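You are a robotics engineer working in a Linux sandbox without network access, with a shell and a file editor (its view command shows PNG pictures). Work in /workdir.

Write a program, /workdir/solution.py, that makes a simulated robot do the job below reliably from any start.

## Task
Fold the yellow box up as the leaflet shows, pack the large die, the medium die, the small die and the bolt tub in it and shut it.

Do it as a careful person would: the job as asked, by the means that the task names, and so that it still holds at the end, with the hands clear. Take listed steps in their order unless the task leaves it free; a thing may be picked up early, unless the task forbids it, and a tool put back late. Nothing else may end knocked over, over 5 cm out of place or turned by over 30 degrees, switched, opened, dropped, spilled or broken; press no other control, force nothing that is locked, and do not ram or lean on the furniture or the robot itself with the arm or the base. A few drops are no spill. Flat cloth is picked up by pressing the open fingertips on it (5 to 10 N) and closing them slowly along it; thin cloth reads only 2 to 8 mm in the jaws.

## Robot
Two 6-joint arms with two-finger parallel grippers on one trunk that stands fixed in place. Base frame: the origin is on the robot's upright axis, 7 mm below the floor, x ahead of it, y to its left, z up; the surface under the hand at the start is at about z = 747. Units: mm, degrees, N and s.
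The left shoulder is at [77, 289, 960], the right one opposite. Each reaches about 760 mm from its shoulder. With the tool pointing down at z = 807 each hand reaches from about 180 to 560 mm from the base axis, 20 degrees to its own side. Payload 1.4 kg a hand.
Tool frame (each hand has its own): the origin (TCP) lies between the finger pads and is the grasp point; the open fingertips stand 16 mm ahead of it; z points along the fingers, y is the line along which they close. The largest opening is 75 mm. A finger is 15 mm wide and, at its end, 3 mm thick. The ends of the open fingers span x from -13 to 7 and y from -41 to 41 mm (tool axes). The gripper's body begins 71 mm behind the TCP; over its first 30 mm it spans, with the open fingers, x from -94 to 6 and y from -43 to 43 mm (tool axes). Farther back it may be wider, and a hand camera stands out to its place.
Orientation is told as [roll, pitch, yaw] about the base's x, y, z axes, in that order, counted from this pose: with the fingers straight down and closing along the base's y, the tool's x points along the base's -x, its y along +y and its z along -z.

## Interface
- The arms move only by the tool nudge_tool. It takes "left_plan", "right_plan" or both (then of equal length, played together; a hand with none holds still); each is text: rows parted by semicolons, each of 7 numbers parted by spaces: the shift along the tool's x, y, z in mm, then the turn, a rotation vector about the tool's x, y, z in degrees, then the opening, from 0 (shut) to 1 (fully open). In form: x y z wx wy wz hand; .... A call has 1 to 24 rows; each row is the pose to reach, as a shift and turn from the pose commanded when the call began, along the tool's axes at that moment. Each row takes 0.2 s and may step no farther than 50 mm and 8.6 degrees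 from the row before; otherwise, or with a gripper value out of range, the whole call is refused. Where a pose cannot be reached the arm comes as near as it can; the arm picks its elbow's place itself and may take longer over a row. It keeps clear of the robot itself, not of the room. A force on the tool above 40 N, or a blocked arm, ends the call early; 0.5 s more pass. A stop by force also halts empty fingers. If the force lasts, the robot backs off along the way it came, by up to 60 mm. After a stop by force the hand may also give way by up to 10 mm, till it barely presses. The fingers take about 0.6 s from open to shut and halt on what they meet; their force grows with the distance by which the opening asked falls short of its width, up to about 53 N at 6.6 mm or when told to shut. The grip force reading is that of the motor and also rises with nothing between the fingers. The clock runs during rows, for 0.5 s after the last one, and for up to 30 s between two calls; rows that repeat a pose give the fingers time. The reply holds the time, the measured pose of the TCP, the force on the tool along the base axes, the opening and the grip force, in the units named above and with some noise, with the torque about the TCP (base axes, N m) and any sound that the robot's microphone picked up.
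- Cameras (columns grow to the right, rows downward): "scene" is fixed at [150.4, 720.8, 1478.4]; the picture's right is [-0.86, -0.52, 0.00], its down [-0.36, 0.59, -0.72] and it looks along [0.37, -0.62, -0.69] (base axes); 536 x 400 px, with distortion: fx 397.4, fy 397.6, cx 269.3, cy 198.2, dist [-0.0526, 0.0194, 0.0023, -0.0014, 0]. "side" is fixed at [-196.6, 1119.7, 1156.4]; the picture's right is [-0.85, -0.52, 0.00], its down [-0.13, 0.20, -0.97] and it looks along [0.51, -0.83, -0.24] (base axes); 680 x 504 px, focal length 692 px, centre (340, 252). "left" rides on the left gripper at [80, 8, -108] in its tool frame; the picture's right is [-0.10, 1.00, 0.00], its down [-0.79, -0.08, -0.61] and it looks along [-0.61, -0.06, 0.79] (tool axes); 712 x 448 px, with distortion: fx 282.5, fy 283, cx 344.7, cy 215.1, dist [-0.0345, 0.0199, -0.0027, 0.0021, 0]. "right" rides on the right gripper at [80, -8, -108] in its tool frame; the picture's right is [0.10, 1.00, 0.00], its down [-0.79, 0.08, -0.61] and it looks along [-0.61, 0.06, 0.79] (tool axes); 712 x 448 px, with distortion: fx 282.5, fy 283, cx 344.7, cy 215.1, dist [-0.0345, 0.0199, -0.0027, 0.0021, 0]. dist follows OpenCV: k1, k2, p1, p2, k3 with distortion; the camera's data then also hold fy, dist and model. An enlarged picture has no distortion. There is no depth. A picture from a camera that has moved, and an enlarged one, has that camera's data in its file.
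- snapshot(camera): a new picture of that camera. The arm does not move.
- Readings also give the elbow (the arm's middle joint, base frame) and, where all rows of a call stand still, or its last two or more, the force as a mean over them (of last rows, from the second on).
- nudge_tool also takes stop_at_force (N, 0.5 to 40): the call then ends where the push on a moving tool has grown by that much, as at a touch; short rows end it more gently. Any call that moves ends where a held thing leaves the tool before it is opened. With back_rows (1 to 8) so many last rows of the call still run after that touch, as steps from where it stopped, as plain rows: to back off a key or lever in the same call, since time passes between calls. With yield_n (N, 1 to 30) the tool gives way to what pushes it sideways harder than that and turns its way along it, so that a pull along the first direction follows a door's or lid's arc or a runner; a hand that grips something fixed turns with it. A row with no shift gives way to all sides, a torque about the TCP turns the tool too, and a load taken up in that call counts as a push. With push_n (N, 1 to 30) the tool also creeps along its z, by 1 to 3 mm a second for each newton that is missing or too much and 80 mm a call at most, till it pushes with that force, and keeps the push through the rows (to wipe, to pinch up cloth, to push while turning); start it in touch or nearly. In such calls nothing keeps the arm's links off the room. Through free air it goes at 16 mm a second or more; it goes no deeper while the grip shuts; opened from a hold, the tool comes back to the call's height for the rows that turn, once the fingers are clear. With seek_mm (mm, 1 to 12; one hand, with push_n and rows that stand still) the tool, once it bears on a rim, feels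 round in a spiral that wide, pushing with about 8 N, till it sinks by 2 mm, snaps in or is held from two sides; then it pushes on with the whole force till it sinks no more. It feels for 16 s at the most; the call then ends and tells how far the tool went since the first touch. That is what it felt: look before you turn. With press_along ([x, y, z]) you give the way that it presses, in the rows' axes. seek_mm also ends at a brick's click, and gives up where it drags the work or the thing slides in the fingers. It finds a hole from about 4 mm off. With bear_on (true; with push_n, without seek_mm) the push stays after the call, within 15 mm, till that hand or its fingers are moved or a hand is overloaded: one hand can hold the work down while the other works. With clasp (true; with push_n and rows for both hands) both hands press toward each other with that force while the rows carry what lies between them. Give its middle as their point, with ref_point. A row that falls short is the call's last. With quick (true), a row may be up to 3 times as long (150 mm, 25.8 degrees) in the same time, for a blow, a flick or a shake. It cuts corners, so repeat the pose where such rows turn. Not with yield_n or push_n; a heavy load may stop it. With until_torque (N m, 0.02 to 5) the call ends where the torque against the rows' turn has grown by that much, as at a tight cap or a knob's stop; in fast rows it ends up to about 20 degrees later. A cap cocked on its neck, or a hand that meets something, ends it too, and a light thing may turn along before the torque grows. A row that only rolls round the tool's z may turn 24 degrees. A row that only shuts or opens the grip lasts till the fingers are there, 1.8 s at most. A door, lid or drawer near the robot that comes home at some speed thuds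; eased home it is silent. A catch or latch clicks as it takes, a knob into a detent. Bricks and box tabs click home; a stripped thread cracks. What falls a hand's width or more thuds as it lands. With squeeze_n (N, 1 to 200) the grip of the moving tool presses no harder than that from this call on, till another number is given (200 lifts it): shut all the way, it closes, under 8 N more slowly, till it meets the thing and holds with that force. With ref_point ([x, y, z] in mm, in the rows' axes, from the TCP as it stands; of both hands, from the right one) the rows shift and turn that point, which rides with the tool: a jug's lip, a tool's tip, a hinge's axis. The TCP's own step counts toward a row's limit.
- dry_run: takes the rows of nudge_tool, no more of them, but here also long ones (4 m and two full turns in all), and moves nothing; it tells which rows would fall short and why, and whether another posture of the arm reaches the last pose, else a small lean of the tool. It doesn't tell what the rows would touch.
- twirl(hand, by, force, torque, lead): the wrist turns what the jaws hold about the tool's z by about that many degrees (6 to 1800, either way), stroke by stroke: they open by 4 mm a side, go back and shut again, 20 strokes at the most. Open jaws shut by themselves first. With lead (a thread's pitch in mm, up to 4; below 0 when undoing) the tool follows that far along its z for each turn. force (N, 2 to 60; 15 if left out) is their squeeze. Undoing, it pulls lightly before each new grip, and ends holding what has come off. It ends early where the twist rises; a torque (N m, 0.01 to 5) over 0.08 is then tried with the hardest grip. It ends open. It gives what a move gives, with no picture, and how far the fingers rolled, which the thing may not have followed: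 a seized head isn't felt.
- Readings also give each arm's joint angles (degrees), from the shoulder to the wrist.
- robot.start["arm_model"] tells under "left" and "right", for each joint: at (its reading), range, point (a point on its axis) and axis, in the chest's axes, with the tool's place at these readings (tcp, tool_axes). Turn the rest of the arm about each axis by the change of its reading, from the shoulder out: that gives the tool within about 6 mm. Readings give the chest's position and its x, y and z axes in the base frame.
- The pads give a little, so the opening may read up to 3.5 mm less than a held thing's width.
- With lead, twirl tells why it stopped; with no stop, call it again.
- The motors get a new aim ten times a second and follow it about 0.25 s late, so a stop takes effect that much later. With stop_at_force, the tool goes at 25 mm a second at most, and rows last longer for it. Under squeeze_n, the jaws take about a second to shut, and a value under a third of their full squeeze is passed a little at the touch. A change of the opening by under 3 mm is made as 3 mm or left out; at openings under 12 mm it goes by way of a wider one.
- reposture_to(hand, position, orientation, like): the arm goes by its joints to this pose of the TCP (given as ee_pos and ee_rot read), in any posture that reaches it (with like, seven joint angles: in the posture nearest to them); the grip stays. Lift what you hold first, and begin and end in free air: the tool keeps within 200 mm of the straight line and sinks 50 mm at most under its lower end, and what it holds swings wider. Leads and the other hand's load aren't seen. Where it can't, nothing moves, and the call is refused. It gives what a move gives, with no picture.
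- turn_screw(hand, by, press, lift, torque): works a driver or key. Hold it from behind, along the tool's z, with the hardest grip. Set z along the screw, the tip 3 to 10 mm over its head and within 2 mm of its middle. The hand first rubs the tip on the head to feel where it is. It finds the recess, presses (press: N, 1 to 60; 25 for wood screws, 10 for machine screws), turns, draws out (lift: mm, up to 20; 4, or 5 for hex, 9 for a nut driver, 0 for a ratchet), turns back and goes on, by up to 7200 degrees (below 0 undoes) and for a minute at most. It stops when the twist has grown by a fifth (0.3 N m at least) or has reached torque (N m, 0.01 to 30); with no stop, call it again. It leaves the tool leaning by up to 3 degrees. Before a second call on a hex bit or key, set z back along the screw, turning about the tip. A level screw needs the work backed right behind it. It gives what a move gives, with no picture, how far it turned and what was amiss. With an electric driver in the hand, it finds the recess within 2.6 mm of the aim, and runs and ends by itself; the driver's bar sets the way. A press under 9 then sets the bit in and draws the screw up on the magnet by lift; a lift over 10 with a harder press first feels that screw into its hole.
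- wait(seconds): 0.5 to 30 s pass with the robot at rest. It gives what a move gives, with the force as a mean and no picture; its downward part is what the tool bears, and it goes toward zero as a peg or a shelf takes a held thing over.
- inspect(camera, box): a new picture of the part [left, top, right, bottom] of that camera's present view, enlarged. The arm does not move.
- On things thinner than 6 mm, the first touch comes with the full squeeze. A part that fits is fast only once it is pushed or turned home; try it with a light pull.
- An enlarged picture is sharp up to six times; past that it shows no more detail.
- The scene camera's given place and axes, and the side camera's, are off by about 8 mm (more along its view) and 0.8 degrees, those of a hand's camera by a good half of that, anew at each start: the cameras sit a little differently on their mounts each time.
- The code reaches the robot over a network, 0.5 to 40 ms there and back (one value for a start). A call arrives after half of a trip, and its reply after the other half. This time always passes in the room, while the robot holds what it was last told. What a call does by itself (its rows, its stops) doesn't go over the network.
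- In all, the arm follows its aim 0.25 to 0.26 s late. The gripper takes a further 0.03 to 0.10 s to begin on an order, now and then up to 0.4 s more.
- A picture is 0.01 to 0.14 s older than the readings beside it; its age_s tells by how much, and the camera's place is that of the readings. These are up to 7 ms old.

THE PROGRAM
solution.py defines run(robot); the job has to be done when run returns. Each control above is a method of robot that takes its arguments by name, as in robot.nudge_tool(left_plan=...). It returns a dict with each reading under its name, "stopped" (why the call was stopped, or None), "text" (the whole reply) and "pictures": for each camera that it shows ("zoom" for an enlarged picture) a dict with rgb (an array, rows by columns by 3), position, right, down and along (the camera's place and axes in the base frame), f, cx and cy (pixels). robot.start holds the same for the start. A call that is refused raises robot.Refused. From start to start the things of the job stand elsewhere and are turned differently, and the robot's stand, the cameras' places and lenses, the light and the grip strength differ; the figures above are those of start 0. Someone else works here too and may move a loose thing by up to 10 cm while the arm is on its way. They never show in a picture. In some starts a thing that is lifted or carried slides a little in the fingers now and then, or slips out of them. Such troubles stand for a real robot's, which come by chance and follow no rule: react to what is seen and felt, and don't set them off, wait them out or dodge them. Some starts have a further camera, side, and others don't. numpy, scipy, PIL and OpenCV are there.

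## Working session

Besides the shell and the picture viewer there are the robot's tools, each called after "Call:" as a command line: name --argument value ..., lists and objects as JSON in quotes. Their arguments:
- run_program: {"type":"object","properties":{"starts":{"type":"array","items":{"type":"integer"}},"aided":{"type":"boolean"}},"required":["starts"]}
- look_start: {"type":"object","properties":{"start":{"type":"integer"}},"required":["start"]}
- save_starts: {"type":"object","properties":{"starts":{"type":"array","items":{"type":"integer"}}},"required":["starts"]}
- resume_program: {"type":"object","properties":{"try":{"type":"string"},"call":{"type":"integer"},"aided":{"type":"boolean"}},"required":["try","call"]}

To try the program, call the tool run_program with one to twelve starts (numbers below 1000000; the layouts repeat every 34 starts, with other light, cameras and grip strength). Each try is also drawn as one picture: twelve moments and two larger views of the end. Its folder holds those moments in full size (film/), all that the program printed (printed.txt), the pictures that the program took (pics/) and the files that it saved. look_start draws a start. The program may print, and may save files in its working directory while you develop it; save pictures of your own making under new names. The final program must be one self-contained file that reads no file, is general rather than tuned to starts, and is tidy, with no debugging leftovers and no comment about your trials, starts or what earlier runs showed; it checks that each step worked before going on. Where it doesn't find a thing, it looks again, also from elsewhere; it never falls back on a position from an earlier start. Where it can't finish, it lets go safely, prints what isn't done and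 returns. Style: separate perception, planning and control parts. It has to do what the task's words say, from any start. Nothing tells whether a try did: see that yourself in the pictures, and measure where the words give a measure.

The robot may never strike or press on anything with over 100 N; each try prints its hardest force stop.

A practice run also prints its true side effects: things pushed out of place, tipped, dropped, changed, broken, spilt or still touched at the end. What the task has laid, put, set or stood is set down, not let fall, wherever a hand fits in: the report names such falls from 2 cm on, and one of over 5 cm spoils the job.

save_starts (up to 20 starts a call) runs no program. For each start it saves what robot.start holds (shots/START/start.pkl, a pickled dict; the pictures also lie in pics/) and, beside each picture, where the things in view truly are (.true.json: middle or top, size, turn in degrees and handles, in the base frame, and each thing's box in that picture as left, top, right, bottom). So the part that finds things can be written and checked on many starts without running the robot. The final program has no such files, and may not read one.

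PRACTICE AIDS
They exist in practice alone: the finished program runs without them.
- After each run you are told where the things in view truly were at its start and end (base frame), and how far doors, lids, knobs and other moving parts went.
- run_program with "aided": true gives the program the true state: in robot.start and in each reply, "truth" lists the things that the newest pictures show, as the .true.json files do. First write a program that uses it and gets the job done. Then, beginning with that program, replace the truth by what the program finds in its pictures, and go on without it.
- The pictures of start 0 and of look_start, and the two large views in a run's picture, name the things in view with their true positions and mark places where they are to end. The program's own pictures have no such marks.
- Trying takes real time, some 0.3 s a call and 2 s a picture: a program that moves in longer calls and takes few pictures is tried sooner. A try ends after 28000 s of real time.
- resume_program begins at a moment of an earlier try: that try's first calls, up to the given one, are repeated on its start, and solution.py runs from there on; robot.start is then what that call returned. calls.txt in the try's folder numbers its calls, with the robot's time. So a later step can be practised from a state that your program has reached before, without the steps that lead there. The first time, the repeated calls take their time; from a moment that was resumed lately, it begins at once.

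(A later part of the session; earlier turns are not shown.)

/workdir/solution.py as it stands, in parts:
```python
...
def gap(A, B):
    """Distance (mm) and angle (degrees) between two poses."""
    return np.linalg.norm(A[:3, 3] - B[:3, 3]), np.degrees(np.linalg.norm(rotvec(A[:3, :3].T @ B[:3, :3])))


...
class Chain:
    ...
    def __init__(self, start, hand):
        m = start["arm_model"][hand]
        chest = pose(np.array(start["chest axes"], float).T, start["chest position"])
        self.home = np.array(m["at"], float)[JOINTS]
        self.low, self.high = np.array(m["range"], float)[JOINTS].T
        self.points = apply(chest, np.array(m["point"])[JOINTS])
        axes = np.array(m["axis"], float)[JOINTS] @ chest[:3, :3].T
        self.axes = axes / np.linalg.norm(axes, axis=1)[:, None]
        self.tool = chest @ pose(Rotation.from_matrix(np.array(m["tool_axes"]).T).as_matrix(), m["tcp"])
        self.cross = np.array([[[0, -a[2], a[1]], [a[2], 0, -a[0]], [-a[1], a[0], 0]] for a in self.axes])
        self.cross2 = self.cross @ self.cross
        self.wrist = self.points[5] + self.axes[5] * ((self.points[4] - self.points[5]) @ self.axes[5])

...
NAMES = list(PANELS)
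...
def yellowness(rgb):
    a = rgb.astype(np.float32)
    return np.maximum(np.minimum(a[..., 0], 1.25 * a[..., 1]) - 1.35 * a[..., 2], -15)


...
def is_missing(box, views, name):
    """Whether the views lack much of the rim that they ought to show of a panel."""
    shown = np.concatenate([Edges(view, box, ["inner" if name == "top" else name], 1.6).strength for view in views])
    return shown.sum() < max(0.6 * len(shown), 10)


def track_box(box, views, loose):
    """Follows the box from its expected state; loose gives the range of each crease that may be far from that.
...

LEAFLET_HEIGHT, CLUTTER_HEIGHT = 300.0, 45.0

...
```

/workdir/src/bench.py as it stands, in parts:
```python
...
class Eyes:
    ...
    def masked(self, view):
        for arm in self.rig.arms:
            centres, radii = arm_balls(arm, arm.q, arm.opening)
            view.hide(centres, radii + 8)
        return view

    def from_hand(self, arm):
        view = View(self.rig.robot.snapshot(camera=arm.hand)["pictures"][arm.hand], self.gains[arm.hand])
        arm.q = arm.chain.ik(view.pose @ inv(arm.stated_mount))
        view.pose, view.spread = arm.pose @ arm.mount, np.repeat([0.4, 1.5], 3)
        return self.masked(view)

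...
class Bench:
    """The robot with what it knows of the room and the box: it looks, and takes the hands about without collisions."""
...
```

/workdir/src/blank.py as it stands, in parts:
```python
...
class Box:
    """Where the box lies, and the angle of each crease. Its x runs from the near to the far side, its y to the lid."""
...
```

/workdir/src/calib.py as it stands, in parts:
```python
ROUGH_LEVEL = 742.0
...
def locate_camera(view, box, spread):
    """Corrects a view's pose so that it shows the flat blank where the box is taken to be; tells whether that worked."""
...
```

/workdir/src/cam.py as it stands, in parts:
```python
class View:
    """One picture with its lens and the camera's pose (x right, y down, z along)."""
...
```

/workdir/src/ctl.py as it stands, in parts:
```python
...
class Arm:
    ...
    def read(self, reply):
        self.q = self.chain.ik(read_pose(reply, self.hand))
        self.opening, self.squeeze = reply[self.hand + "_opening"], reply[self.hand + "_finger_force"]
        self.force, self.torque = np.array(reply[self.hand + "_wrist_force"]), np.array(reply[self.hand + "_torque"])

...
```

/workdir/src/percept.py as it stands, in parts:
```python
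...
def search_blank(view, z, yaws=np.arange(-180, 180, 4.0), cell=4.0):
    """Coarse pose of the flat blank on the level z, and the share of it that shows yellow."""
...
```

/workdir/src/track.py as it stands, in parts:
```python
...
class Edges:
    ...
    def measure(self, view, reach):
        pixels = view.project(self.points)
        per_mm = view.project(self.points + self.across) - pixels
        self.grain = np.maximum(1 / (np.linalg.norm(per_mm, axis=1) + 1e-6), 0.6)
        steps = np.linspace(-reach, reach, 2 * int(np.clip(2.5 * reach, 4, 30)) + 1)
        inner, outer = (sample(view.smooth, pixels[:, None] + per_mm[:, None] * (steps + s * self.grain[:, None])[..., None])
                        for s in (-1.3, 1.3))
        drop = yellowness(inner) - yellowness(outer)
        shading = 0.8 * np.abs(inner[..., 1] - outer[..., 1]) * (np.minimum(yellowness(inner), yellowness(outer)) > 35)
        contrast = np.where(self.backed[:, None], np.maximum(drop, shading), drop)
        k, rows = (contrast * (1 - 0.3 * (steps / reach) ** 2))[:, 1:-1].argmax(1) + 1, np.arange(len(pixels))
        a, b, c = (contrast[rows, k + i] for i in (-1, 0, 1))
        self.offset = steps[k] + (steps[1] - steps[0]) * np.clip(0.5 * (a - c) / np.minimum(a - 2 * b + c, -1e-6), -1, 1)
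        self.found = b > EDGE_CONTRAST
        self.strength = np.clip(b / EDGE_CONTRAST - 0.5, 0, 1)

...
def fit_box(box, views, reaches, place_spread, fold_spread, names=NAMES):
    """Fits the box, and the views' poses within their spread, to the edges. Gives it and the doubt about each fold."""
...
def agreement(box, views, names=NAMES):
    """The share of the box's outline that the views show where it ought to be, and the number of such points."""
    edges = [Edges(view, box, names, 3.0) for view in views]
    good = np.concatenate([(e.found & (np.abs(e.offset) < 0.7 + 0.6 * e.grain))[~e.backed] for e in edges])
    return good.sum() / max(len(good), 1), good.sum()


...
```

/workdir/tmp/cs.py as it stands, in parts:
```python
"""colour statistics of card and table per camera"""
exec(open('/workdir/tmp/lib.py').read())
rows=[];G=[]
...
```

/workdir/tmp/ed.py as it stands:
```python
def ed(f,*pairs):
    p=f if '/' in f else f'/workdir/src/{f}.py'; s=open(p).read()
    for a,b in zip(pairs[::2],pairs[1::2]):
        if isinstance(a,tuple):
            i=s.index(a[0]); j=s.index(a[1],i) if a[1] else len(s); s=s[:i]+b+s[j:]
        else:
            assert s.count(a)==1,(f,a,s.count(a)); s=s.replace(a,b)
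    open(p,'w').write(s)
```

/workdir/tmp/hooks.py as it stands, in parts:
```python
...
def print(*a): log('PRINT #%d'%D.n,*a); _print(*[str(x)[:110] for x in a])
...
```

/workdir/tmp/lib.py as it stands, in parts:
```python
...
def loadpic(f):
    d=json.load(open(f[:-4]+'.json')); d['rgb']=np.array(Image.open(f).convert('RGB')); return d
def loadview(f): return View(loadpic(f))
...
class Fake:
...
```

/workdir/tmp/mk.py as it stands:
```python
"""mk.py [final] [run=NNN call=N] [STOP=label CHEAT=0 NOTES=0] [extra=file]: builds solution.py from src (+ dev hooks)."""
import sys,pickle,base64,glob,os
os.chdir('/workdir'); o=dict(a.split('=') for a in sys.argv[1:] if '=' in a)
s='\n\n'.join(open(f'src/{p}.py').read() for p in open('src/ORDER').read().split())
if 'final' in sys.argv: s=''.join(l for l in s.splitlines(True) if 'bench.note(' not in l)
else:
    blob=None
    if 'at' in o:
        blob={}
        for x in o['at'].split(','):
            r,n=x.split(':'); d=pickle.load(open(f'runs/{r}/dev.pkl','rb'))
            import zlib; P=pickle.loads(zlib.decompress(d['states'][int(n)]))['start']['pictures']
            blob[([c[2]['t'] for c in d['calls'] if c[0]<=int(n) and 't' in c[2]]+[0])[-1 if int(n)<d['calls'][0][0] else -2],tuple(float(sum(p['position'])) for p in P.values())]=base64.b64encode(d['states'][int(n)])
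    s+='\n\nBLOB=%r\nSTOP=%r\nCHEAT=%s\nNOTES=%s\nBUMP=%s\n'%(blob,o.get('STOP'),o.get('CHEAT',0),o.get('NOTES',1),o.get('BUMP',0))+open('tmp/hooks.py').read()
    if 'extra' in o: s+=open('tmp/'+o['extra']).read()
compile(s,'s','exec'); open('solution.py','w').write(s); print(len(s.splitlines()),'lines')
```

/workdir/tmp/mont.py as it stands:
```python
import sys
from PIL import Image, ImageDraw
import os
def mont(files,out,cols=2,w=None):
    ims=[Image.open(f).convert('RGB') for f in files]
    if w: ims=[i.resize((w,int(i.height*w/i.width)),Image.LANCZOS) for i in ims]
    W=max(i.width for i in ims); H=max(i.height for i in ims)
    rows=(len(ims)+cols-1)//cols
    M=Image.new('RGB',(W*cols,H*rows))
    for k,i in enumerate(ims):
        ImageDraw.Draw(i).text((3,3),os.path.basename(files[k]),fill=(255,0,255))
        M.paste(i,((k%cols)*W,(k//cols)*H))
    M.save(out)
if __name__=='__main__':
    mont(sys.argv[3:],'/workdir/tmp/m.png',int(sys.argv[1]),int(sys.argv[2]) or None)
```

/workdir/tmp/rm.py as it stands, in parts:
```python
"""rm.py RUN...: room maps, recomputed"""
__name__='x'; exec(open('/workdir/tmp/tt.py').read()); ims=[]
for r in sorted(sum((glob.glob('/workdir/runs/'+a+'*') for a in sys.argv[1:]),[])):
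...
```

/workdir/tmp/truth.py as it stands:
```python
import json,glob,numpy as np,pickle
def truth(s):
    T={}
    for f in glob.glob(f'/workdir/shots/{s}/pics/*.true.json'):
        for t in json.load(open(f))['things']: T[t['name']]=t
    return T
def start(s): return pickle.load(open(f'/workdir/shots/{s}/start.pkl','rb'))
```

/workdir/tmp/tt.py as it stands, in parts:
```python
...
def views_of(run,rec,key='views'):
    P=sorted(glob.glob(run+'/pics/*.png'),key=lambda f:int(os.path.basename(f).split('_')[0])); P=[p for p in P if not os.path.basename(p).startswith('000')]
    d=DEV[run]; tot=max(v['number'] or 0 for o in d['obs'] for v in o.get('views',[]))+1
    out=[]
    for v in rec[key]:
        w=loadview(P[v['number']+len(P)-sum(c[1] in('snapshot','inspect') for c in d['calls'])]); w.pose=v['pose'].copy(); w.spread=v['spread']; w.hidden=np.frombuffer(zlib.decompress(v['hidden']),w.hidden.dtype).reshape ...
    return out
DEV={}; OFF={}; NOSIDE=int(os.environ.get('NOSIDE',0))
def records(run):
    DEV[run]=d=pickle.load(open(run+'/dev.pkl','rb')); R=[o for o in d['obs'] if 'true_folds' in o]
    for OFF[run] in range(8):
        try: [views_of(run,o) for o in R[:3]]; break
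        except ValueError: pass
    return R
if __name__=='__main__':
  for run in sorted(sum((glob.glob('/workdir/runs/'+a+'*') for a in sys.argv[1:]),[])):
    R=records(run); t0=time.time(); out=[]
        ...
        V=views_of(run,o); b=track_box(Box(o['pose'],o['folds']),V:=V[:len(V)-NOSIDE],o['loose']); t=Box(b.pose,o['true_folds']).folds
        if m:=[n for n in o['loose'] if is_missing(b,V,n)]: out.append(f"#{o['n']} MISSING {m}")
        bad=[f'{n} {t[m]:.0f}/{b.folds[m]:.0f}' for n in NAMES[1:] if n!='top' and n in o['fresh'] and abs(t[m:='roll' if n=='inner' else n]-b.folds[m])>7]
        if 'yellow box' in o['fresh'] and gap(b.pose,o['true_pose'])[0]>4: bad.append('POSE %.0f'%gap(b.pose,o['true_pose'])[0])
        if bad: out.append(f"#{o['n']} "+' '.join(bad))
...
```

View /workdir/tmp/m.png

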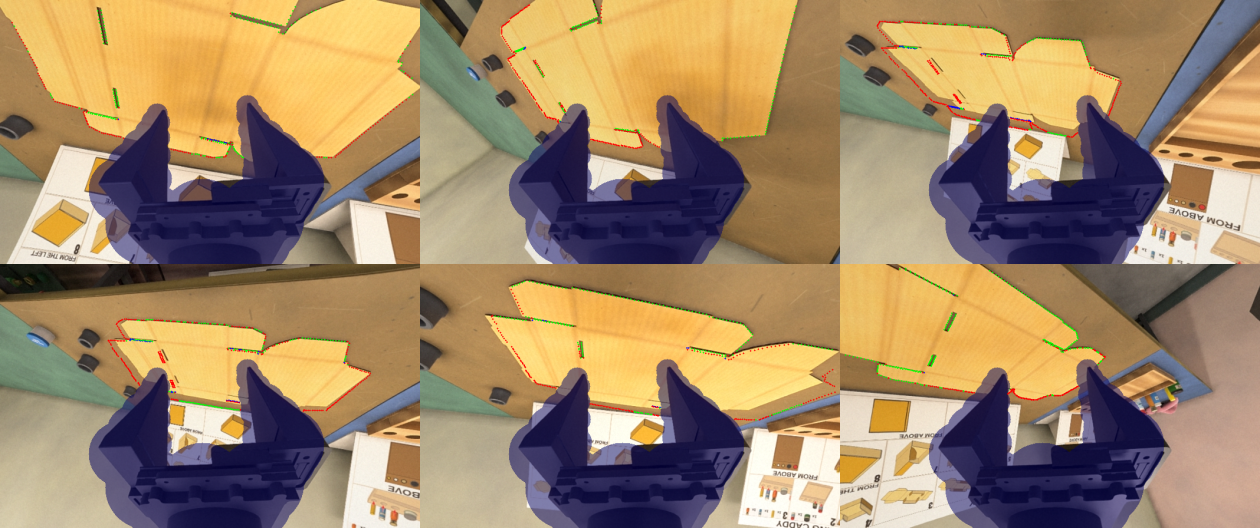

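```bash
cd /workdir && cat > tmp/t.py <<'E'
exec(open('/workdir/tmp/lib.py').read())
st=start(102); R=Fake(st); b=Bench(R); e=b.eyes
r='runs/148_start102'; scene=e.masked(View(e.fixed['scene'],e.gains['scene'])); box=fit_box(Box(search_blank(scene,ROUGH_LEVEL)[0]),[scene],(12,8,5,4),20,{})[0]
v=loadview(r+'/pics/014_left.png')
for p in ((150,55),(150,25),(380,90),(380,50),(450,140),(500,130)): print(v.smooth[p[1],p[0]]*e.gains['left'],end=' ')
print()
src=open('src/track.py').read()
for k,g in ((1.0,0.6),(1.15,0),(1.25,0),(1.15,0.5)):
    def yellowness(rgb):
        a=rgb.astype(np.float32); return np.maximum(np.minimum(k*a[...,0],1.25*a[...,1])-1.35*a[...,2],-15)
    exec(src.replace('drop = yellowness(inner) - yellowness(outer)',f'drop = np.maximum(yellowness(inner) - yellowness(outer),{g}*(inner[...,1]-outer[...,1])*(yellowness(inner)>35))') if g else src)
    print(k,g,end=': ')
    for f in sorted(glob.glob(r+'/pics/*_left.png'))[1:13]:
        R.snapshot=lambda camera:dict(pictures={camera:loadpic(f)}); v=e.from_hand(b.rig.left); ok=locate_camera(v,box,[4.,25.]); print('%.2f/%d'%agreement(box,[v]),end=' ')
    print()
E
python tmp/t.py
```

```text
[226.6 206.7 115.7] [167.5 139.8  92.7] [234.1 208.5 113.4] [132.2 109.8  69.1] [236.3 211.1 116.4] [158.6 133.5  86.3] 
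1.0 0.6: 1.00/287 0.98/321 0.99/416 0.99/374 0.99/354 0.99/313 0.98/398 0.99/361 1.00/310 0.50/128 0.99/413 0.99/392 
1.15 0: 1.00/283 0.83/272 0.84/354 0.48/180 0.47/162 0.97/306 0.88/357 0.93/341 1.00/309 0.49/125 0.88/367 0.93/366 
1.25 0: 0.99/282 0.84/274 0.85/357 0.94/354 0.99/351 0.97/306 0.90/366 0.93/341 1.00/309 0.50/128 0.89/372 0.93/367 
1.15 0.5: 1.00/286 0.98/320 0.99/417 0.99/374 1.00/355 0.99/313 0.98/396 0.99/360 1.00/310 0.49/125 0.98/408 0.99/391 
```

```bash
cd /workdir && cp -r src src_bak_$(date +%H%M) && cat > tmp/e.py <<'E'
exec(open('tmp/ed.py').read())
ed('percept','np.minimum(a[..., 0], 1.25 * a[..., 1])','np.minimum(1.15 * a[..., 0], 1.25 * a[..., 1])')
ed('track','''        drop = yellowness(inner) - yellowness(outer)
        shading = 0.8 * np.abs(inner[..., 1] - outer[..., 1]) * (np.minimum(yellowness(inner), yellowness(outer)) > 35)
''','''        darkening = (inner[..., 1] - outer[..., 1]) * (yellowness(inner) > 35)
        drop = np.maximum(yellowness(inner) - yellowness(outer), 0.45 * darkening)
        shading = 0.8 * np.abs(darkening) * (yellowness(outer) > 35)
''')
E
python tmp/e.py; cat > tmp/tc.py <<'E'
"""tc.py old|new RUNS: tracker regression"""
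__name__='x'; exec(open('/workdir/tmp/tt.py').read())
new=sys.argv[1]=='new'; tot=0;N=0;ag=[]
if not new:
    s=open('runs/148_start111/solution.py').read(); exec(s[s.index('def yellowness'):s.index('LEAFLET_HEIGHT, CLUTTER_HEIGHT =')])
for run in sorted(sum((glob.glob('/workdir/runs/'+a+'*') for a in sys.argv[2:]),[])):
    R=records(run); out=[]
    if not R: continue
    st=pickle.loads(zlib.decompress([*DEV[run]['states'].values()][0]))['start']; st['pictures']={c:loadpic(run+f'/pics/000_{c}.png') for c in st['pictures']}; e=Bench(Fake(st)).eyes
    def loadview(f):
        p=loadpic(f); c=f[:-4].split('_')[-1]
        if c=='zoom': c=min(e.fixed,key=lambda c:np.linalg.norm(np.array(e.fixed[c]['position'])-p['position']))
        return View(p,e.gains[c] if new else 1.)
    for o in R:
        if not o['loose']: continue
        V=views_of(run,o); b=track_box(Box(o['pose'],o['folds']),V,o['loose']); t=Box(b.pose,o['true_folds']).folds; ag.append(agreement(b,V)[0])
        if m:=[n for n in list(o['loose'])[-1:] if is_missing(b,V,n)]: out.append(f"#{o['n']} M")
        bad=[f'{n} {t[m]:.0f}/{b.folds[m]:.0f}' for n in NAMES[1:] if n!='top' and n in o['fresh'] and (n in o['loose'] or n=='inner') and abs(t[m:='roll' if n=='inner' else n]-b.folds[m])>9]
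        if 'yellow box' in o['fresh'] and gap(b.pose,o['true_pose'])[0]>4: bad.append('POSE %.0f'%gap(b.pose,o['true_pose'])[0])
        if bad: out.append(f"#{o['n']} "+' '.join(bad)); tot+=1
        N+=1
    print(run[23:],'; '.join(out))
print(sys.argv[1],tot,N,np.mean(ag))
E
(OMP_NUM_THREADS=1 timeout 560 python tmp/tc.py old 148 > tmp/o1.txt 2>&1 &) ; OMP_NUM_THREADS=1 timeout 560 python tmp/tc.py new 148 > tmp/o2.txt 2>&1; sleep 8; cat tmp/o1.txt tmp/o2.txt
```

```text
104 #232 M; #333 M; #360 M
106 #441 inner 58/74; #563 M
107 #330 M; #624 M; #631 M
108 #517 M; #517 far_wing 80/93
109 #337 M; #337 front 44/25 inner 4/44
110 #542 M
111 #311 M; #311 near_front_ear 86/77; #411 M; #439 M; #691 M; #756 M
147 #218 M
old 4 297 0.890549107973931
104 #232 M; #333 M; #342 M; #360 M; #563 M; #582 M; #582 flap 55/66
106 #441 inner 58/73
107 #330 M; #330 POSE 14; #624 M; #631 M
108 #517 M; #517 far_wing 80/90
109 #337 M; #337 front 44/25 inner 4/47
110 #542 M
111 #311 M; #311 near_front_ear 86/77; #411 M; #439 M; #691 M; #756 M
147 #186 M; #218 M
new 6 297 0.8897699870643758
```

```bash
cd /workdir && python tmp/mk.py NOTES=0
```

```text
2719 lines
```

Call:
run_program --starts '[102,112,510,515,507,518,17,509]' --aided true

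```text
start 102: the program ran to its end; ended at 2041 s after 888 calls; force stops 0; side effects: none; picture: runs/151_start102/film.png
truly, at the start (base frame, mm): yellow box middle [498.0, 178.0, 748.0], turned 2.0 degrees; large die middle [520.0, -139.0, 763.0], turned 152.0 degrees; yellow box inside top [498.0, 179.0, 750.0], turned 2.0 degrees; medium die middle [669.0, -88.0, 762.0], turned -169.0 degrees; small die middle [420.0, -52.0, 761.0], turned -62.0 degrees; bolt tub middle [431.0, -197.0, 762.0], turned 60.0 degrees; yellow box left side middle [388.0, 175.0, 748.0], turned to 0.0 degrees (shut 90.0, open 0.0); yellow box left back ear middle [385.0, 270.0, 748.0], turned to 0.0 degrees (shut 90.0, open 0.0); yellow box left front ear middle [391.0, 77.0, 748.0], turned to -0.0 degrees (shut 90.0, open 0.0); yellow box back wall middle [496.0, 273.0, 748.0], turned to -0.0 degrees (shut 90.0, open 0.0); yellow box left lid wing middle [393.0, 364.0, 748.0], turned to 0.0 degrees (shut 90.0, open 0.0); yellow box front wall middle [501.0, 82.0, 748.0], turned to -0.0 degrees (shut 90.0, open 0.0); yellow box wall top middle [502.0, 55.0, 748.0], turned to -0.0 degrees (shut 90.0, open 0.0); yellow box lid middle [493.0, 364.0, 748.0], turned to -0.0 degrees (shut 90.0, open 0.0); yellow box inner wall middle [503.0, 28.0, 748.0], turned to 0.0 degrees (shut 90.0, open 0.0); yellow box right side middle [609.0, 181.0, 748.0], turned to 0.0 degrees (shut 90.0, open 0.0)
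truly, at the end (base frame, mm): yellow box middle [381.0, 80.0, 748.0], turned -20.0 degrees; large die middle [355.0, 116.0, 766.0], turned -8.0 degrees; yellow box inside top [382.0, 81.0, 750.0], turned -20.0 degrees; medium die middle [422.0, 90.0, 765.0], turned -129.0 degrees; small die middle [404.0, 50.0, 764.0], turned 158.0 degrees; bolt tub middle [336.0, 65.0, 765.0], turned 129.0 degrees; yellow box left back ear middle [349.0, 164.0, 773.0], turned to 90.0 degrees (shut 90.0, open 0.0); yellow box left lid wing middle [307.0, 112.0, 775.0], turned to 94.4 degrees (shut 90.0, open 0.0); yellow box left side middle [300.0, 110.0, 773.0], turned to 89.7 degrees (shut 90.0, open 0.0); yellow box back wall middle [406.0, 148.0, 773.0], turned to 87.9 degrees (shut 90.0, open 0.0); yellow box lid middle [383.0, 86.0, 793.0], turned to 95.0 degrees (shut 90.0, open 0.0); yellow box right back ear middle [461.0, 123.0, 773.0], turned to 90.2 degrees (shut 90.0, open 0.0); yellow box left front ear middle [303.0, 36.0, 773.0], turned to 89.6 degrees (shut 90.0, open 0.0); caddy middle [454.0, 693.0, 760.0], turned -83.0 degrees; yellow box wall top middle [357.0, 15.0, 797.0], turned to 84.2 degrees (shut 90.0, open 0.0); yellow box lid flap middle [360.0, 23.0, 770.0], turned to 84.7 degrees (shut 90.0, open 0.0)
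truly, parts that move: yellow box left side turns from 90 (shut) to 0 (open) degrees: 0 at the start, 0 to 140.8 on the way, 89.7 at the end; yellow box left back ear turns from 90 (shut) to 0 (open) degrees: 0 at the start, -11.8 to 164.3 on the way, 90 at the end; yellow box left front ear turns from 90 (shut) to 0 (open) degrees: -0 at the start, -11.8 to 162.7 on the way, 89.6 at the end; yellow box back wall turns from 90 (shut) to 0 (open) degrees: -0 at the start, -1.1 to 90.7 on the way, 87.9 at the end; yellow box left lid wing turns from 90 (shut) to 0 (open) degrees: 0 at the start, 0 to 161.8 on the way, 94.4 at the end; yellow box front wall turns from 90 (shut) to 0 (open) degrees: -0 at the start, -5.2 to 90.7 on the way, 89.4 at the end; yellow box wall top turns from 90 (shut) to 0 (open) degrees: -0 at the start, -0.2 to 94.1 on the way, 84.2 at the end; yellow box lid turns from 90 (shut) to 0 (open) degrees: -0 at the start, -0.7 to 95 on the way, 95 at the end
The box is folded, packed and shut.

start 112: the program ran to its end; ended at 1856 s after 907 calls; force stops 0; side effects: none; picture: runs/151_start112/film.png
truly, at the start (base frame, mm): yellow box middle [433.0, 79.0, 733.0], turned 8.0 degrees; large die middle [606.0, -165.0, 748.0], turned -45.0 degrees; yellow box inside top [433.0, 81.0, 734.0], turned 8.0 degrees; medium die middle [403.0, -212.0, 746.0], turned 47.0 degrees; small die middle [490.0, -215.0, 745.0], turned 85.0 degrees; bolt tub middle [366.0, -135.0, 747.0], turned 47.0 degrees; yellow box left side middle [324.0, 64.0, 733.0], turned to 0.0 degrees (shut 90.0, open 0.0); yellow box left back ear middle [311.0, 159.0, 733.0], turned to 0.0 degrees (shut 90.0, open 0.0); yellow box back wall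 middle [420.0, 174.0, 733.0], turned to -0.0 degrees (shut 90.0, open 0.0); yellow box left front ear middle [337.0, -32.0, 733.0], turned to -0.0 degrees (shut 90.0, open 0.0); yellow box left lid wing middle [309.0, 253.0, 733.0], turned to 0.0 degrees (shut 90.0, open 0.0); yellow box front wall middle [446.0, -15.0, 733.0], turned to -0.0 degrees (shut 90.0, open 0.0); yellow box lid middle [408.0, 264.0, 733.0], turned to -0.0 degrees (shut 90.0, open 0.0); yellow box wall top middle [450.0, -43.0, 733.0], turned to -0.0 degrees (shut 90.0, open 0.0); yellow box inner wall middle [454.0, -69.0, 733.0], turned to 0.0 degrees (shut 90.0, open 0.0); yellow box right side middle [543.0, 94.0, 733.0], turned to 0.0 degrees (shut 90.0, open 0.0)
truly, at the end (base frame, mm): yellow box middle [440.0, 47.0, 733.0], turned 21.0 degrees; large die middle [393.0, 60.0, 751.0], turned 63.0 degrees; yellow box inside top [439.0, 49.0, 734.0], turned 21.0 degrees; medium die middle [413.0, 9.0, 749.0], turned 156.0 degrees; small die middle [483.0, 34.0, 748.0], turned 165.0 degrees; bolt tub middle [457.0, 94.0, 750.0], turned 76.0 degrees; yellow box left back ear middle [360.0, 89.0, 757.0], turned to 89.7 degrees (shut 90.0, open 0.0); yellow box back wall middle [414.0, 115.0, 757.0], turned to 87.6 degrees (shut 90.0, open 0.0); caddy middle [451.0, 637.0, 744.0], turned -90.0 degrees; yellow box right back ear middle [471.0, 132.0, 757.0], turned to 89.7 degrees (shut 90.0, open 0.0); yellow box lid middle [437.0, 54.0, 777.0], turned to 95.2 degrees (shut 90.0, open 0.0); yellow box left front ear middle [411.0, -37.0, 757.0], turned to 89.6 degrees (shut 90.0, open 0.0); yellow box left lid wing middle [363.0, 23.0, 759.0], turned to 95.2 degrees (shut 90.0, open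 0.0); yellow box left side middle [359.0, 16.0, 757.0], turned to 89.7 degrees (shut 90.0, open 0.0)
truly, parts that move: yellow box left side turns from 90 (shut) to 0 (open) degrees: 0 at the start, 0 to 143.6 on the way, 89.7 at the end; yellow box left back ear turns from 90 (shut) to 0 (open) degrees: 0 at the start, -18.6 to 164.8 on the way, 89.7 at the end; yellow box back wall turns from 90 (shut) to 0 (open) degrees: -0 at the start, -1.8 to 90.7 on the way, 87.6 at the end; yellow box left front ear turns from 90 (shut) to 0 (open) degrees: -0 at the start, -18.5 to 162.5 on the way, 89.6 at the end; yellow box left lid wing turns from 90 (shut) to 0 (open) degrees: 0 at the start, 0 to 162.2 on the way, 95.2 at the end; yellow box front wall turns from 90 (shut) to 0 (open) degrees: -0 at the start, -6.7 to 91.8 on the way, 89.4 at the end; yellow box lid turns from 90 (shut) to 0 (open) degrees: -0 at the start, -0.9 to 95.2 on the way, 95.2 at the end; yellow box wall top turns from 90 (shut) to 0 (open) degrees: -0 at the start, -0.2 to 96.9 on the way, 91.5 at the end
The box is folded, packed and shut.

start 510: the program ran to its end; ended at 1871 s after 857 calls; force stops 0; side effects: none; picture: runs/151_start510/film.png
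truly, at the start (base frame, mm): yellow box middle [499.0, 177.0, 748.0], turned 2.0 degrees; large die middle [520.0, -139.0, 763.0], turned 152.0 degrees; yellow box inside top [498.0, 179.0, 750.0], turned 2.0 degrees; medium die middle [669.0, -88.0, 762.0], turned -169.0 degrees; small die middle [420.0, -53.0, 761.0], turned -62.0 degrees; bolt tub middle [431.0, -197.0, 762.0], turned 60.0 degrees; yellow box left front ear middle [391.0, 77.0, 748.0], turned to -0.0 degrees (shut 90.0, open 0.0); yellow box left side middle [388.0, 174.0, 748.0], turned to 0.0 degrees (shut 90.0, open 0.0); yellow box left back ear middle [386.0, 270.0, 748.0], turned to 0.0 degrees (shut 90.0, open 0.0); yellow box front wall middle [501.0, 82.0, 748.0], turned to -0.0 degrees (shut 90.0, open 0.0); yellow box wall top middle [502.0, 54.0, 748.0], turned to -0.0 degrees (shut 90.0, open 0.0); yellow box inner wall middle [503.0, 27.0, 748.0], turned to 0.0 degrees (shut 90.0, open 0.0); yellow box back wall middle [496.0, 273.0, 748.0], turned to -0.0 degrees (shut 90.0, open 0.0); yellow box left lid wing middle [393.0, 364.0, 748.0], turned to 0.0 degrees (shut 90.0, open 0.0); yellow box right front ear middle [612.0, 83.0, 748.0], turned to -0.0 degrees (shut 90.0, open 0.0); yellow box right side middle [609.0, 180.0, 748.0], turned to 0.0 degrees (shut 90.0, open 0.0)
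truly, at the end (base frame, mm): yellow box middle [386.0, 61.0, 748.0], turned 0.0 degrees; large die middle [350.0, 82.0, 766.0], turned -9.0 degrees; yellow box inside top [386.0, 63.0, 750.0], turned 0.0 degrees; medium die middle [421.0, 87.0, 765.0], turned -110.0 degrees; small die middle [423.0, 39.0, 764.0], turned 97.0 degrees; bolt tub middle [373.0, 33.0, 765.0], turned -171.0 degrees; yellow box back wall middle [385.0, 134.0, 773.0], turned to 87.8 degrees (shut 90.0, open 0.0); yellow box right back ear middle [445.0, 130.0, 773.0], turned to 90.0 degrees (shut 90.0, open 0.0); yellow box left back ear middle [326.0, 130.0, 773.0], turned to 90.0 degrees (shut 90.0, open 0.0); caddy middle [454.0, 693.0, 760.0], turned -83.0 degrees; yellow box lid middle [386.0, 68.0, 793.0], turned to 95.1 degrees (shut 90.0, open 0.0); yellow box right lid wing middle [465.0, 66.0, 775.0], turned to 97.0 degrees (shut 90.0, open 0.0); yellow box left lid wing middle [305.0, 66.0, 775.0], turned to 94.1 degrees (shut 90.0, open 0.0); yellow box right side middle [472.0, 62.0, 773.0], turned to 89.7 degrees (shut 90.0, open 0.0); yellow box left side middle [299.0, 61.0, 773.0], turned to 89.7 degrees (shut 90.0, open 0.0); yellow box left front ear middle [328.0, -7.0, 773.0], turned to 89.6 degrees (shut 90.0, open 0.0)
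truly, parts that move: yellow box left front ear turns from 90 (shut) to 0 (open) degrees: -0 at the start, -17.9 to 161.9 on the way, 89.6 at the end; yellow box left side turns from 90 (shut) to 0 (open) degrees: 0 at the start, 0 to 144.3 on the way, 89.7 at the end; yellow box left back ear turns from 90 (shut) to 0 (open) degrees: 0 at the start, -17.9 to 164.7 on the way, 90 at the end; yellow box front wall turns from 90 (shut) to 0 (open) degrees: -0 at the start, -6.6 to 90.9 on the way, 89.4 at the end; yellow box wall top turns from 90 (shut) to 0 (open) degrees: -0 at the start, -0.3 to 92.4 on the way, 86.7 at the end; yellow box inner wall turns from 90 (shut) to 0 (open) degrees: 0 at the start, 0 to 101.1 on the way, 92.5 at the end; yellow box back wall turns from 90 (shut) to 0 (open) degrees: -0 at the start, -1 to 90.7 on the way, 87.8 at the end; yellow box left lid wing turns from 90 (shut) to 0 (open) degrees: 0 at the start, 0 to 162.5 on the way, 94.1 at the end
The box is folded, packed and shut.

start 515: the program ran to its end; ended at 1856 s after 844 calls; force stops 0; side effects: none; picture: runs/151_start515/film.png
truly, at the start (base frame, mm): yellow box middle [435.0, 94.0, 736.0], turned -28.0 degrees; large die middle [593.0, -89.0, 751.0], turned 166.0 degrees; yellow box inside top [436.0, 96.0, 737.0], turned -28.0 degrees; medium die middle [335.0, -105.0, 749.0], turned -46.0 degrees; small die middle [478.0, -168.0, 748.0], turned -178.0 degrees; bolt tub middle [626.0, -168.0, 750.0], turned 85.0 degrees; yellow box left front ear middle [292.0, 59.0, 736.0], turned to -0.0 degrees (shut 90.0, open 0.0); yellow box left side middle [337.0, 146.0, 736.0], turned to 0.0 degrees (shut 90.0, open 0.0); yellow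 box front wall middle [391.0, 9.0, 736.0], turned to -0.0 degrees (shut 90.0, open 0.0); yellow box wall top middle [378.0, -15.0, 736.0], turned to -0.0 degrees (shut 90.0, open 0.0); yellow box inner wall middle [366.0, -39.0, 736.0], turned to 0.0 degrees (shut 90.0, open 0.0); yellow box left back ear middle [382.0, 230.0, 736.0], turned to 0.0 degrees (shut 90.0, open 0.0); yellow box back wall middle [480.0, 179.0, 736.0], turned to -0.0 degrees (shut 90.0, open 0.0); yellow box right front ear middle [488.0, -43.0, 736.0], turned to -0.0 degrees (shut 90.0, open 0.0); yellow box right side middle [533.0, 43.0, 736.0], turned to 0.0 degrees (shut 90.0, open 0.0); yellow box left lid wing middle [435.0, 308.0, 736.0], turned to 0.0 degrees (shut 90.0, open 0.0)
truly, at the end (base frame, mm): yellow box middle [392.0, 19.0, 736.0], turned 0.0 degrees; large die middle [423.0, 43.0, 754.0], turned -163.0 degrees; yellow box inside top [392.0, 20.0, 737.0], turned 0.0 degrees; medium die middle [353.0, 45.0, 752.0], turned 2.0 degrees; small die middle [424.0, -6.0, 751.0], turned -99.0 degrees; bolt tub middle [350.0, -5.0, 753.0], turned 178.0 degrees; yellow box left back ear middle [333.0, 87.0, 760.0], turned to 89.9 degrees (shut 90.0, open 0.0); yellow box back wall middle [392.0, 91.0, 760.0], turned to 87.6 degrees (shut 90.0, open 0.0); yellow box right back ear middle [452.0, 87.0, 760.0], turned to 89.6 degrees (shut 90.0, open 0.0); caddy middle [516.0, 643.0, 747.0], turned -93.0 degrees; yellow box lid middle [392.0, 26.0, 781.0], turned to 94.5 degrees (shut 90.0, open 0.0); yellow box left front ear middle [335.0, -50.0, 760.0], turned to 89.6 degrees (shut 90.0, open 0.0); yellow box left lid wing middle [311.0, 24.0, 763.0], turned to 93.1 degrees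 (shut 90.0, open 0.0); yellow box left side middle [306.0, 19.0, 760.0], turned to 90.1 degrees (shut 90.0, open 0.0); yellow box wall top middle [392.0, -50.0, 784.0], turned to 91.3 degrees (shut 90.0, open 0.0); yellow box front wall middle [392.0, -53.0, 760.0], turned to 89.4 degrees (shut 90.0, open 0.0)
truly, parts that move: yellow box left front ear turns from 90 (shut) to 0 (open) degrees: -0 at the start, -22.6 to 162.3 on the way, 89.6 at the end; yellow box left side turns from 90 (shut) to 0 (open) degrees: 0 at the start, 0 to 144.6 on the way, 90.1 at the end; yellow box front wall turns from 90 (shut) to 0 (open) degrees: -0 at the start, -5 to 92.1 on the way, 89.4 at the end; yellow box wall top turns from 90 (shut) to 0 (open) degrees: -0 at the start, -0.3 to 96.5 on the way, 91.3 at the end; yellow box inner wall turns from 90 (shut) to 0 (open) degrees: 0 at the start, -1.7 to 103.3 on the way, 87.9 at the end; yellow box left back ear turns from 90 (shut) to 0 (open) degrees: 0 at the start, -22.6 to 163 on the way, 89.9 at the end; yellow box back wall turns from 90 (shut) to 0 (open) degrees: -0 at the start, -1.7 to 90.6 on the way, 87.6 at the end; yellow box right front ear turns from 90 (shut) to 0 (open) degrees: -0 at the start, -15.2 to 156.6 on the way, 89.6 at the end
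The box is folded, packed and shut.

start 507: the program ran to its end; ended at 1411 s after 711 calls; force stops 0; side effects: none; picture: runs/151_start507/film.png
truly, at the start (base frame, mm): yellow box middle [331.0, 141.0, 737.0], turned 0.0 degrees; large die middle [454.0, -107.0, 752.0], turned -169.0 degrees; yellow box inside top [331.0, 143.0, 739.0], turned 0.0 degrees; medium die middle [327.0, -73.0, 751.0], turned -84.0 degrees; small die middle [530.0, -96.0, 750.0], turned 163.0 degrees; bolt tub middle [391.0, -125.0, 751.0], turned -3.0 degrees; yellow box front wall middle [332.0, 45.0, 737.0], turned to -0.0 degrees (shut 90.0, open 0.0); yellow box wall top middle [332.0, 18.0, 737.0], turned to -0.0 degrees (shut 90.0, open 0.0); yellow box left side middle [221.0, 141.0, 737.0], turned to -0.0 degrees (shut 90.0, open 0.0); yellow box inner wall middle [332.0, -9.0, 737.0], turned to 0.0 degrees (shut 90.0, open 0.0); yellow box left front ear middle [221.0, 43.0, 737.0], turned to -0.0 degrees (shut 90.0, open 0.0); yellow box right side middle [442.0, 142.0, 737.0], turned to 0.0 degrees (shut 90.0, open 0.0); yellow box back wall middle [331.0, 237.0, 737.0], turned to -0.0 degrees (shut 90.0, open 0.0); yellow box right front ear middle [442.0, 44.0, 737.0], turned to -0.0 degrees (shut 90.0, open 0.0); yellow box left back ear middle [220.0, 236.0, 737.0], turned to 0.0 degrees (shut 90.0, open 0.0); yellow box right back ear middle [441.0, 237.0, 737.0], turned to 0.0 degrees (shut 90.0, open 0.0)
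truly, at the end (base frame, mm): yellow box middle [405.0, 189.0, 737.0], turned -12.0 degrees; large die middle [454.0, -107.0, 752.0], turned -169.0 degrees; yellow box inside top [406.0, 191.0, 739.0], turned -12.0 degrees; medium die middle [327.0, -73.0, 751.0], turned -84.0 degrees; small die middle [530.0, -96.0, 750.0], turned 163.0 degrees; bolt tub middle [391.0, -125.0, 751.0], turned -3.0 degrees; yellow box left lid wing middle [347.0, 395.0, 737.0], turned to 0.1 degrees (shut 90.0, open 0.0); yellow box left back ear middle [358.0, 269.0, 764.0], turned to 90.3 degrees (shut 90.0, open 0.0); yellow box left side middle [318.0, 208.0, 761.0], turned to 82.4 degrees (shut 90.0, open 0.0); yellow box lid middle [444.0, 372.0, 737.0], turned to -0.1 degrees (shut 90.0, open 0.0); yellow box back wall middle [425.0, 283.0, 737.0], turned to 0.1 degrees (shut 90.0, open 0.0); yellow box lid flap middle [462.0, 456.0, 738.0], turned to 1.3 degrees (shut 90.0, open 0.0); yellow box right back ear middle [481.0, 243.0, 764.0], turned to 91.0 degrees (shut 90.0, open 0.0); yellow box left front ear middle [331.0, 133.0, 765.0], turned to 86.4 degrees (shut 90.0, open 0.0); yellow box right lid wing middle [542.0, 354.0, 737.0], turned to -0.1 degrees (shut 90.0, open 0.0); yellow box inner wall middle [388.0, 110.0, 798.0], turned to 28.5 degrees (shut 90.0, open 0.0)
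truly, parts that move: yellow box front wall turns from 90 (shut) to 0 (open) degrees: -0 at the start, -7.4 to 91.5 on the way, 52.8 at the end; yellow box wall top turns from 90 (shut) to 0 (open) degrees: -0 at the start, -0.3 to 94.6 on the way, 55.1 at the end; yellow box left side turns from 90 (shut) to 0 (open) degrees: -0 at the start, -0 to 143.2 on the way, 82.4 at the end; yellow box inner wall turns from 90 (shut) to 0 (open) degrees: 0 at the start, -1.3 to 50.3 on the way, 28.5 at the end; yellow box left front ear turns from 90 (shut) to 0 (open) degrees: -0 at the start, -17.5 to 164.6 on the way, 86.4 at the end; yellow box right side turns from 90 (shut) to 0 (open) degrees: 0 at the start, 0 to 146.3 on the way, 82.3 at the end; yellow box back wall turns from 90 (shut) to 0 (open) degrees: -0 at the start, -6.7 to 2 on the way, 0.1 at the end; yellow box right front ear turns from 90 (shut) to 0 (open) degrees: -0 at the start, -21.4 to 157.3 on the way, 86.6 at the end
Not done: the roll does not fold

start 518: the program ran to its end; ended at 1925 s after 902 calls; force stops 0; side effects: none; picture: runs/151_start518/film.png
truly, at the start (base frame, mm): yellow box middle [466.0, 101.0, 732.0], turned 26.0 degrees; large die middle [678.0, -170.0, 747.0], turned -24.0 degrees; yellow box inside top [465.0, 103.0, 733.0], turned 26.0 degrees; medium die middle [441.0, -220.0, 745.0], turned 43.0 degrees; small die middle [528.0, -248.0, 744.0], turned 37.0 degrees; bolt tub middle [569.0, -174.0, 746.0], turned -102.0 degrees; yellow box left back ear middle [324.0, 138.0, 732.0], turned to 0.0 degrees (shut 90.0, open 0.0); yellow box left side middle [366.0, 52.0, 732.0], turned to 0.0 degrees (shut 90.0, open 0.0); yellow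 box back wall middle [423.0, 187.0, 732.0], turned to -0.0 degrees (shut 90.0, open 0.0); yellow box left lid wing middle [292.0, 227.0, 732.0], turned to 0.0 degrees (shut 90.0, open 0.0); yellow box left front ear middle [409.0, -35.0, 732.0], turned to -0.0 degrees (shut 90.0, open 0.0); yellow box lid middle [383.0, 268.0, 732.0], turned to -0.0 degrees (shut 90.0, open 0.0); yellow box front wall middle [508.0, 15.0, 732.0], turned to -0.0 degrees (shut 90.0, open 0.0); yellow box wall top middle [520.0, -9.0, 732.0], turned to -0.0 degrees (shut 90.0, open 0.0); yellow box inner wall middle [532.0, -34.0, 732.0], turned to -0.0 degrees (shut 90.0, open 0.0); yellow box right back ear middle [522.0, 235.0, 732.0], turned to 0.0 degrees (shut 90.0, open 0.0)
truly, at the end (base frame, mm): yellow box middle [419.0, -41.0, 732.0], turned 13.0 degrees; large die middle [450.0, -19.0, 750.0], turned 42.0 degrees; yellow box inside top [419.0, -39.0, 733.0], turned 13.0 degrees; medium die middle [376.0, -24.0, 748.0], turned 116.0 degrees; small die middle [463.0, -60.0, 747.0], turned -42.0 degrees; bolt tub middle [392.0, -82.0, 749.0], turned -7.0 degrees; caddy middle [528.0, 608.0, 743.0], turned -90.0 degrees; yellow box left front ear middle [378.0, -120.0, 756.0], turned to 89.6 degrees (shut 90.0, open 0.0); yellow box wall top middle [434.0, -108.0, 780.0], turned to 91.0 degrees (shut 90.0, open 0.0); yellow box front wall middle [435.0, -111.0, 756.0], turned to 89.4 degrees (shut 90.0, open 0.0); yellow box left side middle [335.0, -60.0, 756.0], turned to 89.6 degrees (shut 90.0, open 0.0); yellow box inner wall middle [434.0, -104.0, 756.0], turned to 88.2 degrees (shut 90.0, open 0.0); yellow box lid middle [401.0, 39.0, 834.0], turned to 54.0 degrees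 (shut 90.0, open 0.0); yellow box right lid wing middle [482.0, 39.0, 832.0], turned to 99.3 degrees (shut 90.0, open 0.0); yellow box left lid wing middle [327.0, 4.0, 832.0], turned to 95.3 degrees (shut 90.0, open 0.0); yellow box lid flap middle [408.0, 11.0, 914.0], turned to 15.9 degrees (shut 90.0, open 0.0)
truly, parts that move: yellow box left back ear turns from 90 (shut) to 0 (open) degrees: 0 at the start, -21.2 to 165.4 on the way, 89.5 at the end; yellow box left side turns from 90 (shut) to 0 (open) degrees: 0 at the start, 0 to 145.9 on the way, 89.6 at the end; yellow box back wall turns from 90 (shut) to 0 (open) degrees: -0 at the start, -2.5 to 90.9 on the way, 65.5 at the end; yellow box left lid wing turns from 90 (shut) to 0 (open) degrees: 0 at the start, 0 to 162.2 on the way, 95.3 at the end; yellow box left front ear turns from 90 (shut) to 0 (open) degrees: -0 at the start, -21.1 to 163.2 on the way, 89.6 at the end; yellow box lid turns from 90 (shut) to 0 (open) degrees: -0 at the start, -0.2 to 89.4 on the way, 54 at the end; yellow box front wall turns from 90 (shut) to 0 (open) degrees: -0 at the start, -6.5 to 90.5 on the way, 89.4 at the end; yellow box wall top turns from 90 (shut) to 0 (open) degrees: -0 at the start, -0.3 to 96.8 on the way, 91 at the end
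Not done: the lid does not stay shut

start 17: the program ran to its end; ended at 1926 s after 896 calls; force stops 1, the hardest at 40 N; side effects: none; picture: runs/151_start17/film.png
truly, at the start (base frame, mm): yellow box middle [513.0, 164.0, 743.0], turned 16.0 degrees; large die middle [590.0, -175.0, 758.0], turned 0.0 degrees; yellow box inside top [513.0, 165.0, 744.0], turned 16.0 degrees; medium die middle [452.0, -169.0, 756.0], turned -93.0 degrees; small die middle [339.0, -41.0, 755.0], turned 27.0 degrees; bolt tub middle [511.0, -126.0, 757.0], turned 94.0 degrees; yellow box left side middle [407.0, 133.0, 743.0], turned to 0.0 degrees (shut 90.0, open 0.0); yellow box left back ear middle [380.0, 224.0, 743.0], turned to 0.0 degrees (shut 90.0, open 0.0); yellow box left front ear middle [434.0, 39.0, 743.0], turned to -0.0 degrees (shut 90.0, open 0.0); yellow box left lid wing middle [364.0, 317.0, 743.0], turned to 0.0 degrees (shut 90.0, open 0.0); yellow box back wall middle [486.0, 256.0, 743.0], turned to -0.0 degrees (shut 90.0, open 0.0); yellow box front wall middle [540.0, 72.0, 743.0], turned to -0.0 degrees (shut 90.0, open 0.0); yellow box wall top middle [547.0, 45.0, 743.0], turned to -0.0 degrees (shut 90.0, open 0.0); yellow box inner wall middle [555.0, 19.0, 743.0], turned to 0.0 degrees (shut 90.0, open 0.0); yellow box lid middle [461.0, 342.0, 743.0], turned to -0.0 degrees (shut 90.0, open 0.0); yellow box right side middle [619.0, 194.0, 743.0], turned to 0.0 degrees (shut 90.0, open 0.0)
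truly, at the end (base frame, mm): yellow box middle [458.0, -3.0, 743.0], turned 9.0 degrees; large die middle [481.0, 24.0, 761.0], turned 59.0 degrees; yellow box inside top [458.0, -2.0, 744.0], turned 9.0 degrees; medium die middle [416.0, 17.0, 759.0], turned 176.0 degrees; small die middle [426.0, -34.0, 758.0], turned -14.0 degrees; bolt tub middle [500.0, -22.0, 760.0], turned 153.0 degrees; caddy middle [494.0, 683.0, 754.0], turned -90.0 degrees; yellow box left front ear middle [413.0, -80.0, 767.0], turned to 89.6 degrees (shut 90.0, open 0.0); yellow box wall top middle [469.0, -71.0, 791.0], turned to 90.3 degrees (shut 90.0, open 0.0)
truly, parts that move: yellow box left side turns from 90 (shut) to 0 (open) degrees: 0 at the start, 0 to 143.1 on the way, 89.7 at the end; yellow box left back ear turns from 90 (shut) to 0 (open) degrees: 0 at the start, -16.3 to 164.7 on the way, 90.4 at the end; yellow box left front ear turns from 90 (shut) to 0 (open) degrees: -0 at the start, -16.2 to 161.4 on the way, 89.6 at the end; yellow box left lid wing turns from 90 (shut) to 0 (open) degrees: 0 at the start, 0 to 160.7 on the way, 93.4 at the end; yellow box back wall turns from 90 (shut) to 0 (open) degrees: -0 at the start, -2 to 90.7 on the way, 88.1 at the end; yellow box front wall turns from 90 (shut) to 0 (open) degrees: -0 at the start, -6 to 92.4 on the way, 89.4 at the end; yellow box wall top turns from 90 (shut) to 0 (open) degrees: -0 at the start, -0.4 to 96.5 on the way, 90.3 at the end; yellow box inner wall turns from 90 (shut) to 0 (open) degrees: 0 at the start, -1.9 to 106.5 on the way, 88.8 at the end
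The box is folded, packed and shut.

start 509: the program ran to its end; ended at 1585 s after 813 calls; force stops 0; side effects: none; picture: runs/151_start509/film.png
truly, at the start (base frame, mm): yellow box middle [465.0, 175.0, 750.0], turned 29.0 degrees; large die middle [482.0, -115.0, 765.0], turned 156.0 degrees; yellow box inside top [464.0, 176.0, 751.0], turned 29.0 degrees; medium die middle [595.0, -84.0, 763.0], turned 161.0 degrees; small die middle [489.0, -199.0, 762.0], turned 126.0 degrees; bolt tub middle [406.0, -93.0, 764.0], turned 89.0 degrees; yellow box left side middle [368.0, 121.0, 750.0], turned to 0.0 degrees (shut 90.0, open 0.0); yellow box left back ear middle [322.0, 204.0, 750.0], turned to 0.0 degrees (shut 90.0, open 0.0); yellow box left front ear middle [416.0, 36.0, 750.0], turned to -0.0 degrees (shut 90.0, open 0.0); yellow box left lid wing middle [285.0, 291.0, 750.0], turned to 0.0 degrees (shut 90.0, open 0.0); yellow box back wall middle [418.0, 258.0, 750.0], turned to -0.0 degrees (shut 90.0, open 0.0); yellow box front wall middle [511.0, 91.0, 750.0], turned to -0.0 degrees (shut 90.0, open 0.0); yellow box lid middle [374.0, 338.0, 750.0], turned to -0.0 degrees (shut 90.0, open 0.0); yellow box wall top middle [525.0, 67.0, 750.0], turned to -0.0 degrees (shut 90.0, open 0.0); yellow box inner wall middle [538.0, 44.0, 750.0], turned to -0.0 degrees (shut 90.0, open 0.0); yellow box right side middle [561.0, 229.0, 750.0], turned to 0.0 degrees (shut 90.0, open 0.0)
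truly, at the end (base frame, mm): yellow box middle [370.0, 39.0, 750.0], turned 10.0 degrees; large die middle [326.0, 58.0, 768.0], turned 17.0 degrees; yellow box inside top [370.0, 41.0, 751.0], turned 10.0 degrees; medium die middle [396.0, 68.0, 766.0], turned -159.0 degrees; small die middle [407.0, 19.0, 765.0], turned -138.0 degrees; bolt tub middle [355.0, 12.0, 767.0], turned -133.0 degrees; yellow box back wall middle [358.0, 111.0, 774.0], turned to 87.2 degrees (shut 90.0, open 0.0); yellow box right back ear middle [418.0, 116.0, 774.0], turned to 89.8 degrees (shut 90.0, open 0.0); yellow box left back ear middle [300.0, 96.0, 774.0], turned to 90.1 degrees (shut 90.0, open 0.0); yellow box lid middle [369.0, 46.0, 801.0], turned to 90.1 degrees (shut 90.0, open 0.0); yellow box right lid wing middle [448.0, 56.0, 783.0], turned to 97.3 degrees (shut 90.0, open 0.0); yellow box left lid wing middle [290.0, 29.0, 783.0], turned to 94.4 degrees (shut 90.0, open 0.0); yellow box right side middle [456.0, 53.0, 774.0], turned to 89.6 degrees (shut 90.0, open 0.0); caddy middle [487.0, 714.0, 761.0], turned -87.0 degrees; yellow box left front ear middle [325.0, -38.0, 774.0], turned to 89.6 degrees (shut 90.0, open 0.0); yellow box left side middle [285.0, 25.0, 774.0], turned to 89.6 degrees (shut 90.0, open 0.0)
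truly, parts that move: yellow box left side turns from 90 (shut) to 0 (open) degrees: 0 at the start, 0 to 142.8 on the way, 89.6 at the end; yellow box left back ear turns from 90 (shut) to 0 (open) degrees: 0 at the start, -16.1 to 165.1 on the way, 90.1 at the end; yellow box left front ear turns from 90 (shut) to 0 (open) degrees: -0 at the start, -16.1 to 163.6 on the way, 89.6 at the end; yellow box left lid wing turns from 90 (shut) to 0 (open) degrees: 0 at the start, 0 to 158.8 on the way, 94.4 at the end; yellow box back wall turns from 90 (shut) to 0 (open) degrees: -0 at the start, -3.3 to 90.7 on the way, 87.2 at the end; yellow box front wall turns from 90 (shut) to 0 (open) degrees: -0 at the start, -6 to 91.5 on the way, 89.4 at the end; yellow box lid turns from 90 (shut) to 0 (open) degrees: -0 at the start, -0.7 to 90.1 on the way, 90.1 at the end; yellow box wall top turns from 90 (shut) to 0 (open) degrees: -0 at the start, -0.5 to 96.9 on the way, 91.4 at the end
The box is folded, packed and shut.
```

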